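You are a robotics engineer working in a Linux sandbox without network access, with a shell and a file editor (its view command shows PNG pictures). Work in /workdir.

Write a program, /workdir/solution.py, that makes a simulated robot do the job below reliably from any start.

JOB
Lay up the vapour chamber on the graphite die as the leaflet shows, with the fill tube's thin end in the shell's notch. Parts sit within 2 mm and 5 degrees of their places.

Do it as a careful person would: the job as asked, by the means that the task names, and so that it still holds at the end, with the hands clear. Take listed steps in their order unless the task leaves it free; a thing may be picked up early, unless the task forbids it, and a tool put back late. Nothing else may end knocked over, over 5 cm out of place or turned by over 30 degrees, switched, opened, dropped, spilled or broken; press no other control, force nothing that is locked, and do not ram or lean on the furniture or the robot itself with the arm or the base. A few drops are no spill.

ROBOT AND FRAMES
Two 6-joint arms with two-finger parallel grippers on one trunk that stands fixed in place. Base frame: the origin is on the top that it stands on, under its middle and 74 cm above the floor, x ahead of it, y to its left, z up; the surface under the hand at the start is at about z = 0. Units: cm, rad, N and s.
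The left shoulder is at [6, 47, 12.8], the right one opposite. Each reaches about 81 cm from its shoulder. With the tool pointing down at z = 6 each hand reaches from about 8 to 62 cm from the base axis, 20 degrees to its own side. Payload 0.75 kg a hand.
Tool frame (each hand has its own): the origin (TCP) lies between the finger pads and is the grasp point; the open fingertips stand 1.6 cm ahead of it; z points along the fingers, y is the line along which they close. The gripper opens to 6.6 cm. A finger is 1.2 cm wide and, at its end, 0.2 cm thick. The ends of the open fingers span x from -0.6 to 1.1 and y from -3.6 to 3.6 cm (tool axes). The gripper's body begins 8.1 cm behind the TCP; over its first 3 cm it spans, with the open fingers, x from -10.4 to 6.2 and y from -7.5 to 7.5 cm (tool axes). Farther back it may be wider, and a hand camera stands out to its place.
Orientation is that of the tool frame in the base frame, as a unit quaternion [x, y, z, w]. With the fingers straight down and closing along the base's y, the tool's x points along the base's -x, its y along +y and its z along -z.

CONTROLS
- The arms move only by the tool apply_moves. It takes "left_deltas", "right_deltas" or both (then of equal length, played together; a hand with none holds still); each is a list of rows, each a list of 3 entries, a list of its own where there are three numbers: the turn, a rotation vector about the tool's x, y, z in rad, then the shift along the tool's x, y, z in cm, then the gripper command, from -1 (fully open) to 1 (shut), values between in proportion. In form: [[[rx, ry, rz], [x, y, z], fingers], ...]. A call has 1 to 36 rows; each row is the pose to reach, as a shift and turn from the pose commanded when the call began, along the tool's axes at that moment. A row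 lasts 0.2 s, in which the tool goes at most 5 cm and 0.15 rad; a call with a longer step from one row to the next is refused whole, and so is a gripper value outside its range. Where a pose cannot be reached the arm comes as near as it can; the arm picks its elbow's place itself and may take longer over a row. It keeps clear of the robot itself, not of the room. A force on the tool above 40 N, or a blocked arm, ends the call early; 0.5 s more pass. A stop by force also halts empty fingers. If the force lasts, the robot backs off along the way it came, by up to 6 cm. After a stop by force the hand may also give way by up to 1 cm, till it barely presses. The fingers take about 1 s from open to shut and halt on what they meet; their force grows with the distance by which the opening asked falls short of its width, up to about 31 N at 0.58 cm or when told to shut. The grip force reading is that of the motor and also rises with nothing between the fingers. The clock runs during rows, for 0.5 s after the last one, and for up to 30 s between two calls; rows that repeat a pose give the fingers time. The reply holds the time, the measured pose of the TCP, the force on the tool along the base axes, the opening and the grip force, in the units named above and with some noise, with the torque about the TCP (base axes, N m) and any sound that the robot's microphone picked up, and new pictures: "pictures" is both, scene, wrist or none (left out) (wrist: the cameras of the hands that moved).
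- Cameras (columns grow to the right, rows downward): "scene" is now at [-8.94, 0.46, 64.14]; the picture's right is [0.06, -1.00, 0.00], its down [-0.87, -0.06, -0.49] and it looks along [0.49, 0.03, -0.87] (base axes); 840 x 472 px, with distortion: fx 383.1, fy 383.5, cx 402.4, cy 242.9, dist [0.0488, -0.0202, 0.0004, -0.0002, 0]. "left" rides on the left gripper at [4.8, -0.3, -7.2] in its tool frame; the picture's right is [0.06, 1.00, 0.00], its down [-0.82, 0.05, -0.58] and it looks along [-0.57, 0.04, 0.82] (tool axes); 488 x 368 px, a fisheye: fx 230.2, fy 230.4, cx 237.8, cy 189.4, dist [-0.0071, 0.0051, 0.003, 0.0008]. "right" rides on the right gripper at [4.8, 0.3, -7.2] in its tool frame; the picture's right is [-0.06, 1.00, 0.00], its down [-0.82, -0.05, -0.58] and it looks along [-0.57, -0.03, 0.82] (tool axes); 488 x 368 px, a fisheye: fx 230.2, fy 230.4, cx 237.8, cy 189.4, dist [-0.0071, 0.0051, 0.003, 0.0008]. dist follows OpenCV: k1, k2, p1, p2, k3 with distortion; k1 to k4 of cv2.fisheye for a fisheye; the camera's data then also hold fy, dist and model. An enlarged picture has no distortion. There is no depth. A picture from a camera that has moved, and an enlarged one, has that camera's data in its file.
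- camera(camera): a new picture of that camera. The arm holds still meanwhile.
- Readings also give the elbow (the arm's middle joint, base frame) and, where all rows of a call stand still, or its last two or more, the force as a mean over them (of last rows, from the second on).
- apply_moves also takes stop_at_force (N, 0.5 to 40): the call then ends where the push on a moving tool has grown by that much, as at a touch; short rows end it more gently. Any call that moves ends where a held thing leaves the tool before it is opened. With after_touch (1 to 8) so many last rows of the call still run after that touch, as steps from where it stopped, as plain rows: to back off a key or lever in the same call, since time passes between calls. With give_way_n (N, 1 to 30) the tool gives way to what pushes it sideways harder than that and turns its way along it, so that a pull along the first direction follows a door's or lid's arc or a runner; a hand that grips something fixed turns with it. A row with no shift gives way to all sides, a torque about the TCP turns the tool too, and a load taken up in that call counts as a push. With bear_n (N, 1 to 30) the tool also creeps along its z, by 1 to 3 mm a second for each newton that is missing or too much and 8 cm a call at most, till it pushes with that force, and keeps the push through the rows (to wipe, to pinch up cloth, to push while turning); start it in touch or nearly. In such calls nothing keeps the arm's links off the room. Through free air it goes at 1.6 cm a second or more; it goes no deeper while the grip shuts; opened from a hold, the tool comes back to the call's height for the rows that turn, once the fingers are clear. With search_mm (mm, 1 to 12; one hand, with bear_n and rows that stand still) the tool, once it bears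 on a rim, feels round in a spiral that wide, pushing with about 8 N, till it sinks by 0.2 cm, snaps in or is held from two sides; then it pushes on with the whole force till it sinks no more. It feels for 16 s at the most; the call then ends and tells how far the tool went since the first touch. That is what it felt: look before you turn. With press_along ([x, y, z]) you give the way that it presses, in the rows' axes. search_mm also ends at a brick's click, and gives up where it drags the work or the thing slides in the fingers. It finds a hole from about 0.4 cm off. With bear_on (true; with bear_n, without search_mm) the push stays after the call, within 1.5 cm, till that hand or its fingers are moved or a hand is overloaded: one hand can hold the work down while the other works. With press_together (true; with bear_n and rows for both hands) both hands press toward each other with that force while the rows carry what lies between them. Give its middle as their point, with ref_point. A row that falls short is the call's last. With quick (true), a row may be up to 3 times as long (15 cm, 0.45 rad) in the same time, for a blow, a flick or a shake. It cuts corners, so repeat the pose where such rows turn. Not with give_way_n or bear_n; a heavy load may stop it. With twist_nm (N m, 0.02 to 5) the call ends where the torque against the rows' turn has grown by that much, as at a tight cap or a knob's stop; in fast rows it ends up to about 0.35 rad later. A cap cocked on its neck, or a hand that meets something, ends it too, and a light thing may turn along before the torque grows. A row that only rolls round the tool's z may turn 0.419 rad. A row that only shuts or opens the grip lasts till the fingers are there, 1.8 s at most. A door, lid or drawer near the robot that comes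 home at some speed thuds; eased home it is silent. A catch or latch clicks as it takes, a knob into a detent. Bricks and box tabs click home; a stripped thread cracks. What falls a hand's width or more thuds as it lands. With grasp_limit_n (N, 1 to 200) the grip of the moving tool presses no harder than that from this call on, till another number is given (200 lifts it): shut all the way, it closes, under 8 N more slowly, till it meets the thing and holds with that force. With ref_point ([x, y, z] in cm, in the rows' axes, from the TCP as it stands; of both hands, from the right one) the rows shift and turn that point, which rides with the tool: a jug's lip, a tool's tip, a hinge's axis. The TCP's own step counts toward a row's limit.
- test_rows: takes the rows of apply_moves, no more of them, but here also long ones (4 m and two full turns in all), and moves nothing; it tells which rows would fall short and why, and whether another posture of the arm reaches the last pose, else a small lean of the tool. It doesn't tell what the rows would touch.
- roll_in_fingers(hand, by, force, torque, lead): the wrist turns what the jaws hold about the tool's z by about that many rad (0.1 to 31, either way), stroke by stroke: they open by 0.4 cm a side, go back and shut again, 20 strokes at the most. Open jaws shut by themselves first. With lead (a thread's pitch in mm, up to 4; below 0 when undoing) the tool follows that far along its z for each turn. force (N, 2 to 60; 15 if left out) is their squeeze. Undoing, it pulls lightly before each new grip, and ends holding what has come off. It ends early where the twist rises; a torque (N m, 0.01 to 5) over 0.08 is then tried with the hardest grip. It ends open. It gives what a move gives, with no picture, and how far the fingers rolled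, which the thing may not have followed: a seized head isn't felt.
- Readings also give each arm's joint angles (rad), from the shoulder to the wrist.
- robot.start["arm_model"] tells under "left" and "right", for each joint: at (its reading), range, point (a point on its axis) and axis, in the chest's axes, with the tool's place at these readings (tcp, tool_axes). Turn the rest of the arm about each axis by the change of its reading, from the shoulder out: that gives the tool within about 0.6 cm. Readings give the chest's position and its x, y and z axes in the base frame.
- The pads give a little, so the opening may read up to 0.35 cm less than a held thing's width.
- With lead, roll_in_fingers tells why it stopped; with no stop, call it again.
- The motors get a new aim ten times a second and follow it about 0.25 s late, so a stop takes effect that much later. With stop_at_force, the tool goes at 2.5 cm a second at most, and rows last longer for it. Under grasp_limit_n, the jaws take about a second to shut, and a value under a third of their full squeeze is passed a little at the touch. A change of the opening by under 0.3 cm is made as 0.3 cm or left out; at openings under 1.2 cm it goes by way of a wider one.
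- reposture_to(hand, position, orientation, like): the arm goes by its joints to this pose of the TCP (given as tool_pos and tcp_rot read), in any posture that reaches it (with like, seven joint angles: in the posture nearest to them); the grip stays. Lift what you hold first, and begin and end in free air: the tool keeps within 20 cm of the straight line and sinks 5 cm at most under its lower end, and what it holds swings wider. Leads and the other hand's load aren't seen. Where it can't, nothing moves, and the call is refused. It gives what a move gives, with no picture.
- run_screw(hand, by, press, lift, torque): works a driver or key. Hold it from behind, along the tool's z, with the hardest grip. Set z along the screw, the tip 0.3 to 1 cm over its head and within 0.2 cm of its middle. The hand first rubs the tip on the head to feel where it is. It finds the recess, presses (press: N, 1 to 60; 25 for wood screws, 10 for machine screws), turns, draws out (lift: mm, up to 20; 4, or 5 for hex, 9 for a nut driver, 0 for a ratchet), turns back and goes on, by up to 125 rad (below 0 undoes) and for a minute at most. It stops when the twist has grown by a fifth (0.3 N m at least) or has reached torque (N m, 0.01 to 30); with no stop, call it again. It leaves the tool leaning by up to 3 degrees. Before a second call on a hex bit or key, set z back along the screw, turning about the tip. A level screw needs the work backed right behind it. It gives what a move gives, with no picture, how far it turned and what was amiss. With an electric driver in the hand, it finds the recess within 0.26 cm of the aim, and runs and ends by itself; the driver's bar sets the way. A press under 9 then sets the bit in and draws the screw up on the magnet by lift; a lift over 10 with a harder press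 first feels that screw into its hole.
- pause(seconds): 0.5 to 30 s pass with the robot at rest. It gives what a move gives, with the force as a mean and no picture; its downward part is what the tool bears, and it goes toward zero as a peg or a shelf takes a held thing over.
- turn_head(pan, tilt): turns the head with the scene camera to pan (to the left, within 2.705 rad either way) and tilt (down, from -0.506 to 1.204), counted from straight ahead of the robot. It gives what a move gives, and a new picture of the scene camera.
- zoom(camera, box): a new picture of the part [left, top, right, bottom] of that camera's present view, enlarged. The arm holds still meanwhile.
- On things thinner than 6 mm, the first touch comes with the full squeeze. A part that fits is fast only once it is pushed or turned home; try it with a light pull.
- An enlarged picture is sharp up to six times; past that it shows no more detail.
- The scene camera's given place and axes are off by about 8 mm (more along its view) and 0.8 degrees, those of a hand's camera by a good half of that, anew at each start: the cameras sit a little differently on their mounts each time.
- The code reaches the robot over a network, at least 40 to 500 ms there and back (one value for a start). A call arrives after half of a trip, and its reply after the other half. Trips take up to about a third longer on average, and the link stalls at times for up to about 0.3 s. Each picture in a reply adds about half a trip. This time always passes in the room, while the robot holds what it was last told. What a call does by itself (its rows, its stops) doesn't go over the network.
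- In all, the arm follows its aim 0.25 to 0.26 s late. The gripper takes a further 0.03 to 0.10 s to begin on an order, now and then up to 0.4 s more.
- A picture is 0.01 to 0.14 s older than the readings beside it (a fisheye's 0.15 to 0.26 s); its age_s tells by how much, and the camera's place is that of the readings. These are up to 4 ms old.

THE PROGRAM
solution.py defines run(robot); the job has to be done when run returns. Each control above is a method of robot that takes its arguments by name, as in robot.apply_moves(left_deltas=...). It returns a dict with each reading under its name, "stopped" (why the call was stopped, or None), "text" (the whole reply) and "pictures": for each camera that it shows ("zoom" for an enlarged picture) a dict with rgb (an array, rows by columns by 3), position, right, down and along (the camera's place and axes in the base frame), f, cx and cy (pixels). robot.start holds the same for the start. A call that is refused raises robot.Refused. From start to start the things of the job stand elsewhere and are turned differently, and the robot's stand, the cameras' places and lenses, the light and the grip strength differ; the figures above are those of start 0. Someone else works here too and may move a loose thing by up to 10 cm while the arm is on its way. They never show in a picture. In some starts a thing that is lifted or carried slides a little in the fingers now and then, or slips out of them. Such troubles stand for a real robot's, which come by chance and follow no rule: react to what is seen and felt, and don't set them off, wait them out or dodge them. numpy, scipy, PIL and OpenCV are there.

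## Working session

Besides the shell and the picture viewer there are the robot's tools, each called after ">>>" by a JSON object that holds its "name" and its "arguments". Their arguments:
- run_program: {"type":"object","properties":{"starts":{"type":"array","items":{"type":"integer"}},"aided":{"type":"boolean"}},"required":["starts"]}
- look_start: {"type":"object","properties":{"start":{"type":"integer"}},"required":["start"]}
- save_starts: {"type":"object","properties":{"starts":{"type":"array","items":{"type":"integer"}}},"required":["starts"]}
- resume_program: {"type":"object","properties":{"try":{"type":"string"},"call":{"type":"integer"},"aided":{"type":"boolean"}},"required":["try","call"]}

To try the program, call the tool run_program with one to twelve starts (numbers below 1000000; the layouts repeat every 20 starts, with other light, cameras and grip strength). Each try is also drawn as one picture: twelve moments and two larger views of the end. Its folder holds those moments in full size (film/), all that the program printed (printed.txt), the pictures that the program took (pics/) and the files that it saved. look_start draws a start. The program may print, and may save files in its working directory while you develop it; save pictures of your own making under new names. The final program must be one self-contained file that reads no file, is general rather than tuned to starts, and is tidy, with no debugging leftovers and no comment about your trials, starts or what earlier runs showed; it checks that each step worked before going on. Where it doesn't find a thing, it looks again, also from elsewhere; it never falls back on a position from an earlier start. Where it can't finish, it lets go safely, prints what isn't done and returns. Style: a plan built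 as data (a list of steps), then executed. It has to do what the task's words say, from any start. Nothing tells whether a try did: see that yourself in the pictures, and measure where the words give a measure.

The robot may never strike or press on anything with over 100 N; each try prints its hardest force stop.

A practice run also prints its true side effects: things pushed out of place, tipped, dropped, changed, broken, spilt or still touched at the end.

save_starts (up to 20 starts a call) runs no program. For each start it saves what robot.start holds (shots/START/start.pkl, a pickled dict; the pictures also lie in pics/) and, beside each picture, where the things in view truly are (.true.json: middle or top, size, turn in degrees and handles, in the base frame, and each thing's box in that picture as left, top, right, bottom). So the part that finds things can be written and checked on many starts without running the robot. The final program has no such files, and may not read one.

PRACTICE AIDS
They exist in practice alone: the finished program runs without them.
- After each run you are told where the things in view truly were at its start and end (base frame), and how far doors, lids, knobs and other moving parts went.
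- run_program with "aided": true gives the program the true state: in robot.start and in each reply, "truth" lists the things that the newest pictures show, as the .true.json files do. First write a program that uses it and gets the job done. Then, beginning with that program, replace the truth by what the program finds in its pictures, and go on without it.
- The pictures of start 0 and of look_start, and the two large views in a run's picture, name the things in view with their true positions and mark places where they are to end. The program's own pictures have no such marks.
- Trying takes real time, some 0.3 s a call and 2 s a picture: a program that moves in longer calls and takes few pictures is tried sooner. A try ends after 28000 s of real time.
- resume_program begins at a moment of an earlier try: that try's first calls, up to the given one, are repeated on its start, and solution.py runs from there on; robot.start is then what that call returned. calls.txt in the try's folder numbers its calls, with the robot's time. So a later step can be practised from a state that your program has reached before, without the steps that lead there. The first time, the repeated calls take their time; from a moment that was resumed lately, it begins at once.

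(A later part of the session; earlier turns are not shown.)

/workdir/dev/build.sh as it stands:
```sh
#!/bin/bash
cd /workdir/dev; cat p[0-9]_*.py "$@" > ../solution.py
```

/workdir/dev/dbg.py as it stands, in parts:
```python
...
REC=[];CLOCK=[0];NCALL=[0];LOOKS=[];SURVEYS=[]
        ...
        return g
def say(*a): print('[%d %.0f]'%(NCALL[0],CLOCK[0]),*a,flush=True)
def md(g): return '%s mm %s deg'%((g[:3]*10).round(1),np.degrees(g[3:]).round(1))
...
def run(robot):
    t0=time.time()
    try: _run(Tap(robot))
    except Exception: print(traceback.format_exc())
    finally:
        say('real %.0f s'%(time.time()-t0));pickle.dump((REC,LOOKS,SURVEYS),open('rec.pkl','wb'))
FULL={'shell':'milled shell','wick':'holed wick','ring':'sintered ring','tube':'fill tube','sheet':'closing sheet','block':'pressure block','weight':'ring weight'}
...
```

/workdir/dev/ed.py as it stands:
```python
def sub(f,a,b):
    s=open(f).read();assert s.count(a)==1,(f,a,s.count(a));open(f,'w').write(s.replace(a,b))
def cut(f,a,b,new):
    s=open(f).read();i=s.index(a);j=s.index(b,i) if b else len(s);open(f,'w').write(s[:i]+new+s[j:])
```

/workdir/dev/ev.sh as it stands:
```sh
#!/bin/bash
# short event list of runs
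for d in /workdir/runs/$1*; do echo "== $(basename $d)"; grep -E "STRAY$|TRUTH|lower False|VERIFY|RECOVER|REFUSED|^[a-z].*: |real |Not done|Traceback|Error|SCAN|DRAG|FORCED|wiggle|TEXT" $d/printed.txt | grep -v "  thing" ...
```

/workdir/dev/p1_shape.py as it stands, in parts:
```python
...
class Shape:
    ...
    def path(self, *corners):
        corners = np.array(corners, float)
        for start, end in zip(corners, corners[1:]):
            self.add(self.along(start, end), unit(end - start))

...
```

```bash
cd /workdir/dev; python - <<'E'
from ed import *
sub('dbg.py',"def say(*a): print('[%d %.0f]'%(NCALL[0],CLOCK[0]),*a,flush=True)","""import builtins;TRACE=[]
def say(*a): TRACE.append(' '.join(map(str,('[%d %.0f]'%(NCALL[0],CLOCK[0]),*a))))
def print(*a): TRACE.append(' '.join(map(str,a)));builtins.print(*a)""")
sub('dbg.py',"pickle.dump((REC,LOOKS,SURVEYS),open('rec.pkl','wb'))","open('trace.txt','w').write('\\n'.join(TRACE)+'\\n');pickle.dump((REC,LOOKS,SURVEYS),open('rec.pkl','wb'))")
sub('ev.sh','$d/printed.txt','$(ls $d/trace.txt 2>/dev/null || echo $d/printed.txt)')
E
./build.sh dbg.py; python -c "
import sys;sys.path.insert(0,'/workdir');import solution;print('ok')"; df -h /workdir | tail -1
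```

```text
ok
/dev/vda        252G   11G   71G  13% /
```

>>> {"name": "run_program", "arguments": {"starts": [22,26,27,28,30,32,33,34,35,38]}}

```text
start 22: the program ran to its end; ended at 799 s after 501 calls; force stops 0; side effects: none; picture: runs/024_start22/film.png
truly, at the start (base frame, cm): milled shell middle [8.9, 24.8, 2.3], turned -85.0 degrees; holed wick middle [17.4, 25.6, 1.9], turned -85.0 degrees; sintered ring middle [18.7, -18.4, 2.0], turned -106.0 degrees; sintered ring middle [17.4, -22.8, 2.0], turned -106.0 degrees; sintered ring middle [16.2, -27.1, 2.0], turned -106.0 degrees; fill tube middle [12.7, -23.8, 2.2], turned -106.0 degrees; closing sheet middle [25.8, 26.3, 1.9], turned -85.0 degrees; pressure block middle [30.3, -34.5, 1.5], turned -90.0 degrees; ring weight middle [38.8, -12.4, 1.3], turned -90.0 degrees; lay-up leaflet middle [53.2, 7.5, 13.3], turned -89.0 degrees; ribbed board middle [17.4, 25.6, 0.9], turned -85.0 degrees; pegged board middle [14.9, -22.0, 1.1], turned -106.0 degrees
truly, at the end (base frame, cm): milled shell middle [30.0, 0.0, 3.9], turned -90.0 degrees; sintered ring middle [30.1, 2.9, 4.0], turned -89.0 degrees; fill tube middle [25.0, -2.6, 3.9], turned -90.0 degrees; closing sheet middle [30.0, 0.0, 4.3], turned -90.0 degrees; pressure block middle [30.0, 0.1, 6.0], turned -90.0 degrees; ring weight middle [30.0, 0.0, 7.4], turned -113.0 degrees; ribbed board middle [17.4, 25.6, 0.9], turned -85.0 degrees; shell carton middle [54.5, 50.0, 5.5], turned -86.0 degrees; mesh roll middle [56.5, -56.5, 8.0], turned -105.0 degrees; mesh roll middle [58.0, -47.0, 8.0], turned -80.0 degrees; pegged board middle [14.9, -22.2, 1.1], turned -106.0 degrees
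The lay-up is done.

start 26: the program ran to its end; ended at 601 s after 492 calls; force stops 0; side effects: none; picture: runs/024_start26/film.png
truly, at the start (base frame, cm): milled shell middle [15.0, 24.3, 2.3], turned -60.0 degrees; holed wick middle [22.3, 28.6, 1.9], turned -60.0 degrees; sintered ring middle [5.6, -16.9, 2.0], turned -61.0 degrees; sintered ring middle [7.8, -20.9, 2.0], turned -61.0 degrees; sintered ring middle [10.0, -24.8, 2.0], turned -61.0 degrees; fill tube middle [5.2, -25.0, 2.2], turned -61.0 degrees; closing sheet middle [29.7, 32.9, 1.9], turned -60.0 degrees; pressure block middle [29.0, -29.9, 1.5], turned 169.0 degrees; ring weight middle [32.3, -7.2, 1.3], turned -24.0 degrees; lay-up leaflet middle [48.9, 0.0, 13.3], turned -90.0 degrees; ribbed board middle [22.3, 28.6, 0.9], turned -60.0 degrees; pegged board middle [5.5, -22.1, 1.1], turned -61.0 degrees; shell carton middle [49.5, 50.0, 5.5], turned -86.0 degrees
truly, at the end (base frame, cm): milled shell middle [25.0, 0.0, 3.9], turned -90.0 degrees; sintered ring middle [25.0, 2.9, 4.0], turned -84.0 degrees; fill tube middle [20.0, -2.6, 3.9], turned -90.0 degrees; closing sheet middle [25.0, 0.0, 4.3], turned -90.0 degrees; pressure block middle [25.0, 0.1, 6.0], turned -90.0 degrees; ring weight middle [25.1, 0.1, 7.4], turned -136.0 degrees; shell carton middle [49.5, 50.0, 5.5], turned -86.0 degrees; ribbed board middle [22.3, 28.6, 0.9], turned -60.0 degrees; mesh roll middle [53.0, -47.0, 8.0], turned -80.0 degrees; mesh roll middle [51.5, -56.5, 8.0], turned -105.0 degrees; pegged board middle [5.6, -22.2, 1.1], turned -61.0 degrees
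The lay-up is done.

start 27: the program ran to its end; ended at 663 s after 480 calls; force stops 0; side effects: none; picture: runs/024_start27/film.png
truly, at the start (base frame, cm): milled shell middle [-0.1, 15.6, 2.3], turned -96.0 degrees; holed wick middle [8.3, 14.6, 1.9], turned -96.0 degrees; sintered ring middle [13.5, -24.2, 2.0], turned -128.0 degrees; sintered ring middle [10.7, -27.7, 2.0], turned -128.0 degrees; sintered ring middle [8.0, -31.3, 2.0], turned -128.0 degrees; fill tube middle [5.9, -26.9, 2.2], turned -128.0 degrees; closing sheet middle [16.8, 13.7, 1.9], turned -96.0 degrees; pressure block middle [31.6, -32.9, 1.5], turned 65.0 degrees; ring weight middle [34.0, -6.9, 1.3], turned -144.0 degrees; shell carton middle [49.5, 45.0, 5.5], turned -86.0 degrees; mesh roll middle [53.0, -52.0, 8.0], turned -80.0 degrees; pegged board middle [8.7, -26.1, 1.1], turned -128.0 degrees; lay-up leaflet middle [48.9, -5.0, 13.3], turned -90.0 degrees; mesh roll middle [51.5, -61.5, 8.0], turned -105.0 degrees
truly, at the end (base frame, cm): milled shell middle [25.0, -5.0, 3.9], turned -90.0 degrees; sintered ring middle [25.0, -7.7, 4.0], turned -135.0 degrees; fill tube middle [20.1, -7.6, 3.9], turned -90.0 degrees; closing sheet middle [25.0, -5.0, 4.3], turned 90.0 degrees; pressure block middle [25.0, -4.9, 6.0], turned -90.0 degrees; ring weight middle [25.1, -4.9, 7.4], turned 148.0 degrees; shell carton middle [49.5, 45.0, 5.5], turned -86.0 degrees; mesh roll middle [53.0, -52.0, 8.0], turned -80.0 degrees; mesh roll middle [51.5, -61.5, 8.0], turned -105.0 degrees; pegged board middle [8.6, -26.2, 1.1], turned -128.0 degrees
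ring on post 2: stopped in row 4 (right hand): the held thing left the tool; the commanded pose is now the measured one
The lay-up is done.

start 28: the program ran to its end; ended at 577 s after 483 calls; force stops 0; side effects: none; picture: runs/024_start28/film.png
truly, at the start (base frame, cm): milled shell middle [19.0, 27.3, 2.3], turned -80.0 degrees; holed wick middle [27.3, 28.7, 1.9], turned -80.0 degrees; sintered ring middle [15.3, -20.5, 2.0], turned -72.0 degrees; sintered ring middle [16.7, -24.8, 2.0], turned -72.0 degrees; sintered ring middle [18.0, -29.1, 2.0], turned -72.0 degrees; fill tube middle [13.3, -28.3, 2.2], turned -72.0 degrees; closing sheet middle [35.7, 30.2, 1.9], turned -80.0 degrees; pressure block middle [26.8, -26.9, 1.5], turned 92.0 degrees; ring weight middle [31.3, -13.1, 1.3], turned 165.0 degrees; lay-up leaflet middle [53.4, -0.9, 13.3], turned -88.0 degrees; ribbed board middle [27.3, 28.7, 0.9], turned -80.0 degrees; pegged board middle [14.2, -25.6, 1.1], turned -72.0 degrees; mesh roll middle [58.0, -47.0, 8.0], turned -80.0 degrees
truly, at the end (base frame, cm): milled shell middle [30.0, 0.1, 3.9], turned -90.0 degrees; sintered ring middle [30.1, 0.1, 4.0], turned -75.0 degrees; sintered ring middle [30.0, 2.9, 4.0], turned 158.0 degrees; fill tube middle [25.1, -2.6, 3.9], turned -90.0 degrees; closing sheet middle [30.0, 0.0, 4.3], turned -90.0 degrees; pressure block middle [30.1, 0.0, 6.0], turned 90.0 degrees; ring weight middle [30.1, 0.1, 7.4], turned 167.0 degrees; ribbed board middle [27.3, 28.7, 0.9], turned -80.0 degrees; shell carton middle [54.5, 50.0, 5.5], turned -86.0 degrees; pegged board middle [14.2, -25.6, 1.1], turned -72.0 degrees; mesh roll middle [56.5, -56.5, 8.0], turned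 -105.0 degrees; mesh roll middle [58.0, -47.0, 8.0], turned -80.0 degrees
The lay-up is done.

start 30: the program ran to its end; ended at 661 s after 459 calls; force stops 0; side effects: none; picture: runs/024_start30/film.png
truly, at the start (base frame, cm): milled shell middle [20.2, 28.3, 2.3], turned -94.0 degrees; holed wick middle [28.7, 27.7, 1.9], turned -94.0 degrees; sintered ring middle [20.5, -17.2, 2.0], turned -104.0 degrees; sintered ring middle [19.4, -21.5, 2.0], turned -104.0 degrees; sintered ring middle [18.4, -25.9, 2.0], turned -104.0 degrees; fill tube middle [14.8, -22.8, 2.2], turned -104.0 degrees; closing sheet middle [37.2, 27.2, 1.9], turned -94.0 degrees; pressure block middle [25.4, -41.5, 1.5], turned 12.0 degrees; ring weight middle [36.1, -25.4, 1.3], turned -41.0 degrees; lay-up leaflet middle [52.2, -3.1, 13.3], turned -90.0 degrees; pegged board middle [16.9, -20.9, 1.1], turned -104.0 degrees; ribbed board middle [28.7, 27.7, 0.9], turned -94.0 degrees; mesh roll middle [58.0, -47.0, 8.0], turned -80.0 degrees
truly, at the end (base frame, cm): milled shell middle [30.0, 0.0, 3.9], turned -90.0 degrees; sintered ring middle [30.0, 2.8, 4.0], turned -90.0 degrees; fill tube middle [24.9, -2.6, 3.9], turned -90.0 degrees; closing sheet middle [30.0, 0.0, 4.3], turned 90.0 degrees; pressure block middle [30.0, 0.0, 6.0], turned 90.0 degrees; ring weight middle [30.0, 0.1, 7.4], turned -86.0 degrees; ribbed board middle [28.7, 27.7, 0.9], turned -94.0 degrees; shell carton middle [54.5, 50.0, 5.5], turned -86.0 degrees; mesh roll middle [56.5, -56.5, 8.0], turned -105.0 degrees; mesh roll middle [58.0, -47.0, 8.0], turned -80.0 degrees; pegged board middle [16.9, -20.9, 1.1], turned -104.0 degrees
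The lay-up is done.

start 32: the program ran to its end; ended at 608 s after 457 calls; force stops 0; side effects: none; picture: runs/024_start32/film.png
truly, at the start (base frame, cm): milled shell middle [9.8, 21.0, 2.3], turned -70.0 degrees; holed wick middle [17.8, 23.9, 1.9], turned -70.0 degrees; sintered ring middle [9.6, -19.5, 2.0], turned -53.0 degrees; sintered ring middle [12.4, -23.1, 2.0], turned -53.0 degrees; sintered ring middle [15.1, -26.6, 2.0], turned -53.0 degrees; fill tube middle [10.4, -27.5, 2.2], turned -53.0 degrees; closing sheet middle [25.8, 26.8, 1.9], turned -70.0 degrees; pressure block middle [27.5, -28.6, 1.5], turned -113.0 degrees; ring weight middle [9.6, 5.2, 1.3], turned -166.0 degrees; lay-up leaflet middle [47.3, -13.1, 13.3], turned -87.0 degrees; ribbed board middle [17.8, 23.9, 0.9], turned -70.0 degrees; pegged board middle [10.3, -24.6, 1.1], turned -53.0 degrees; shell carton middle [49.5, 45.0, 5.5], turned -86.0 degrees
truly, at the end (base frame, cm): milled shell middle [25.0, -5.0, 3.9], turned -90.0 degrees; sintered ring middle [25.0, -7.8, 4.0], turned -45.0 degrees; fill tube middle [20.0, -7.6, 3.9], turned -90.0 degrees; closing sheet middle [25.0, -5.0, 4.3], turned 90.0 degrees; pressure block middle [25.0, -5.1, 6.0], turned 90.0 degrees; ring weight middle [25.0, -5.1, 7.4], turned 172.0 degrees; shell carton middle [49.5, 45.0, 5.5], turned -86.0 degrees; mesh roll middle [53.0, -52.0, 8.0], turned -80.0 degrees; mesh roll middle [51.5, -61.5, 8.0], turned -105.0 degrees; ribbed board middle [17.8, 23.9, 0.9], turned -70.0 degrees; pegged board middle [10.3, -24.6, 1.1], turned -53.0 degrees; lay-up leaflet middle [47.3, -13.1, 13.3], turned -87.0 degrees
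The lay-up is done.

start 33: the program ran to its end; ended at 880 s after 611 calls; force stops 0; side effects: none; picture: runs/024_start33/film.png
truly, at the start (base frame, cm): milled shell middle [16.9, 26.3, 2.3], turned -106.0 degrees; holed wick middle [25.0, 24.0, 1.9], turned -106.0 degrees; sintered ring middle [15.6, -11.2, 2.0], turned -107.0 degrees; sintered ring middle [14.3, -15.5, 2.0], turned -107.0 degrees; sintered ring middle [13.0, -19.8, 2.0], turned -107.0 degrees; fill tube middle [9.6, -16.5, 2.2], turned -107.0 degrees; closing sheet middle [33.2, 21.6, 1.9], turned -106.0 degrees; pressure block middle [32.3, -22.5, 1.5], turned 83.0 degrees; ring weight middle [37.6, -7.4, 1.3], turned -37.0 degrees; ribbed board middle [25.0, 24.0, 0.9], turned -106.0 degrees; lay-up leaflet middle [54.2, 0.0, 13.3], turned -90.0 degrees; pegged board middle [11.8, -14.8, 1.1], turned -107.0 degrees
truly, at the end (base frame, cm): milled shell middle [30.0, 0.0, 3.9], turned -90.0 degrees; sintered ring middle [30.1, 2.8, 4.0], turned 142.0 degrees; fill tube middle [25.0, -2.6, 3.9], turned -90.0 degrees; closing sheet middle [30.0, 0.0, 4.3], turned -90.0 degrees; pressure block middle [30.0, 0.1, 6.0], turned 90.0 degrees; ring weight middle [30.1, 0.1, 7.4], turned -154.0 degrees; ribbed board middle [25.0, 24.0, 0.9], turned -106.0 degrees; shell carton middle [54.5, 50.0, 5.5], turned -86.0 degrees; mesh roll middle [56.5, -56.5, 8.0], turned -105.0 degrees; mesh roll middle [58.0, -47.0, 8.0], turned -80.0 degrees; pegged board middle [11.8, -14.8, 1.1], turned -107.0 degrees
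pressure block on the pins: stopped in row 7 (right hand): the held thing left the tool; the commanded pose is now the measured one
pressure block on the pins: the block is not where it was
pressure block on the pins: the right hand does not come to rest where it should
pressure block on the pins: the block had to be drawn into the open first
The lay-up is done.

start 34: the program ran to its end; ended at 652 s after 508 calls; force stops 0; side effects: none; picture: runs/024_start34/film.png
truly, at the start (base frame, cm): milled shell middle [7.0, 28.2, 2.3], turned -119.0 degrees; holed wick middle [14.5, 24.2, 1.9], turned -119.0 degrees; sintered ring middle [16.8, -15.9, 2.0], turned -58.0 degrees; sintered ring middle [19.2, -19.7, 2.0], turned -58.0 degrees; sintered ring middle [21.6, -23.5, 2.0], turned -58.0 degrees; fill tube middle [16.8, -23.9, 2.2], turned -58.0 degrees; closing sheet middle [21.9, 20.1, 1.9], turned -119.0 degrees; pressure block middle [20.7, -34.7, 1.5], turned 170.0 degrees; ring weight middle [37.1, 7.8, 1.3], turned 106.0 degrees; lay-up leaflet middle [53.2, -3.1, 13.3], turned -92.0 degrees; pegged board middle [17.0, -21.0, 1.1], turned -58.0 degrees; ribbed board middle [14.5, 24.2, 0.9], turned -119.0 degrees
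truly, at the end (base frame, cm): milled shell middle [30.0, 0.0, 3.9], turned -90.0 degrees; fill tube middle [25.0, -2.6, 3.9], turned -90.0 degrees; closing sheet middle [30.0, 0.0, 4.3], turned -90.0 degrees; pressure block middle [30.0, 0.0, 6.0], turned -90.0 degrees; ring weight middle [30.0, 0.0, 7.4], turned -142.0 degrees; shell carton middle [54.5, 50.0, 5.5], turned -86.0 degrees; ribbed board middle [14.5, 24.2, 0.9], turned -119.0 degrees; mesh roll middle [58.0, -47.0, 8.0], turned -80.0 degrees; mesh roll middle [56.5, -56.5, 8.0], turned -105.0 degrees; pegged board middle [17.0, -21.1, 1.1], turned -58.0 degrees
closing sheet on the pins: stopped in row 4 (left hand): the held thing left the tool; the commanded pose is now the measured one
pressure block on the pins: stopped in row 8 (right hand): the held thing left the tool; the commanded pose is now the measured one
The lay-up is done.

start 35: the program ran to its end; ended at 599 s after 489 calls; force stops 0; side effects: none; picture: runs/024_start35/film.png
truly, at the start (base frame, cm): milled shell middle [10.9, 16.4, 2.3], turned -58.0 degrees; holed wick middle [18.1, 20.9, 1.9], turned -58.0 degrees; sintered ring middle [22.7, -16.7, 2.0], turned -118.0 degrees; sintered ring middle [20.5, -20.6, 2.0], turned -118.0 degrees; sintered ring middle [18.4, -24.6, 2.0], turned -118.0 degrees; fill tube middle [15.7, -20.6, 2.2], turned -118.0 degrees; closing sheet middle [25.4, 25.4, 1.9], turned -58.0 degrees; pressure block middle [31.9, -18.9, 1.5], turned -98.0 degrees; ring weight middle [42.1, -28.4, 1.3], turned -15.0 degrees; pegged board middle [18.2, -19.4, 1.1], turned -118.0 degrees; lay-up leaflet middle [51.3, -0.9, 13.3], turned -92.0 degrees; ribbed board middle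 [18.1, 20.9, 0.9], turned -58.0 degrees; mesh roll middle [58.0, -47.0, 8.0], turned -80.0 degrees
truly, at the end (base frame, cm): milled shell middle [30.0, 0.0, 3.9], turned -90.0 degrees; sintered ring middle [30.1, 2.9, 4.0], turned -122.0 degrees; fill tube middle [25.0, -2.6, 3.9], turned -90.0 degrees; closing sheet middle [30.0, 0.0, 4.3], turned -90.0 degrees; pressure block middle [30.0, 0.0, 6.0], turned -90.0 degrees; ring weight middle [30.0, 0.0, 7.4], turned -37.0 degrees; shell carton middle [54.5, 50.0, 5.5], turned -86.0 degrees; mesh roll middle [58.0, -47.0, 8.0], turned -80.0 degrees; mesh roll middle [56.5, -56.5, 8.0], turned -105.0 degrees; ribbed board middle [18.1, 20.9, 0.9], turned -58.0 degrees; pegged board middle [18.2, -19.5, 1.1], turned -119.0 degrees
ring weight on the block's peg: the weight is not where it was
The lay-up is done.

start 38: the program ran to its end; ended at 634 s after 502 calls; force stops 0; side effects: none; picture: runs/024_start38/film.png
truly, at the start (base frame, cm): milled shell middle [4.8, 19.2, 2.3], turned -82.0 degrees; holed wick middle [13.3, 20.4, 1.9], turned -82.0 degrees; sintered ring middle [17.5, -19.7, 2.0], turned -124.0 degrees; sintered ring middle [14.9, -23.4, 2.0], turned -124.0 degrees; sintered ring middle [12.4, -27.1, 2.0], turned -124.0 degrees; fill tube middle [10.1, -22.9, 2.2], turned -124.0 degrees; closing sheet middle [21.7, 21.6, 1.9], turned -82.0 degrees; pressure block middle [41.3, -38.7, 1.5], turned -91.0 degrees; ring weight middle [33.7, 8.6, 1.3], turned 112.0 degrees; lay-up leaflet middle [48.8, -7.1, 13.3], turned -90.0 degrees; ribbed board middle [13.3, 20.4, 0.9], turned -82.0 degrees; pegged board middle [12.8, -21.9, 1.1], turned -124.0 degrees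; shell carton middle [49.5, 45.0, 5.5], turned -86.0 degrees
truly, at the end (base frame, cm): milled shell middle [25.0, -4.9, 3.9], turned -90.0 degrees; fill tube middle [19.9, -7.6, 3.9], turned -90.0 degrees; closing sheet middle [25.0, -5.0, 4.3], turned 90.0 degrees; pressure block middle [25.1, -5.0, 6.0], turned 90.0 degrees; ring weight middle [25.1, -5.1, 7.4], turned 45.0 degrees; shell carton middle [49.5, 45.0, 5.5], turned -86.0 degrees; mesh roll middle [53.0, -52.0, 8.0], turned -80.0 degrees; mesh roll middle [51.5, -61.5, 8.0], turned -105.0 degrees; pegged board middle [12.8, -21.8, 1.1], turned -124.0 degrees; ribbed board middle [13.3, 20.4, 0.9], turned -82.0 degrees
The lay-up is done.
```

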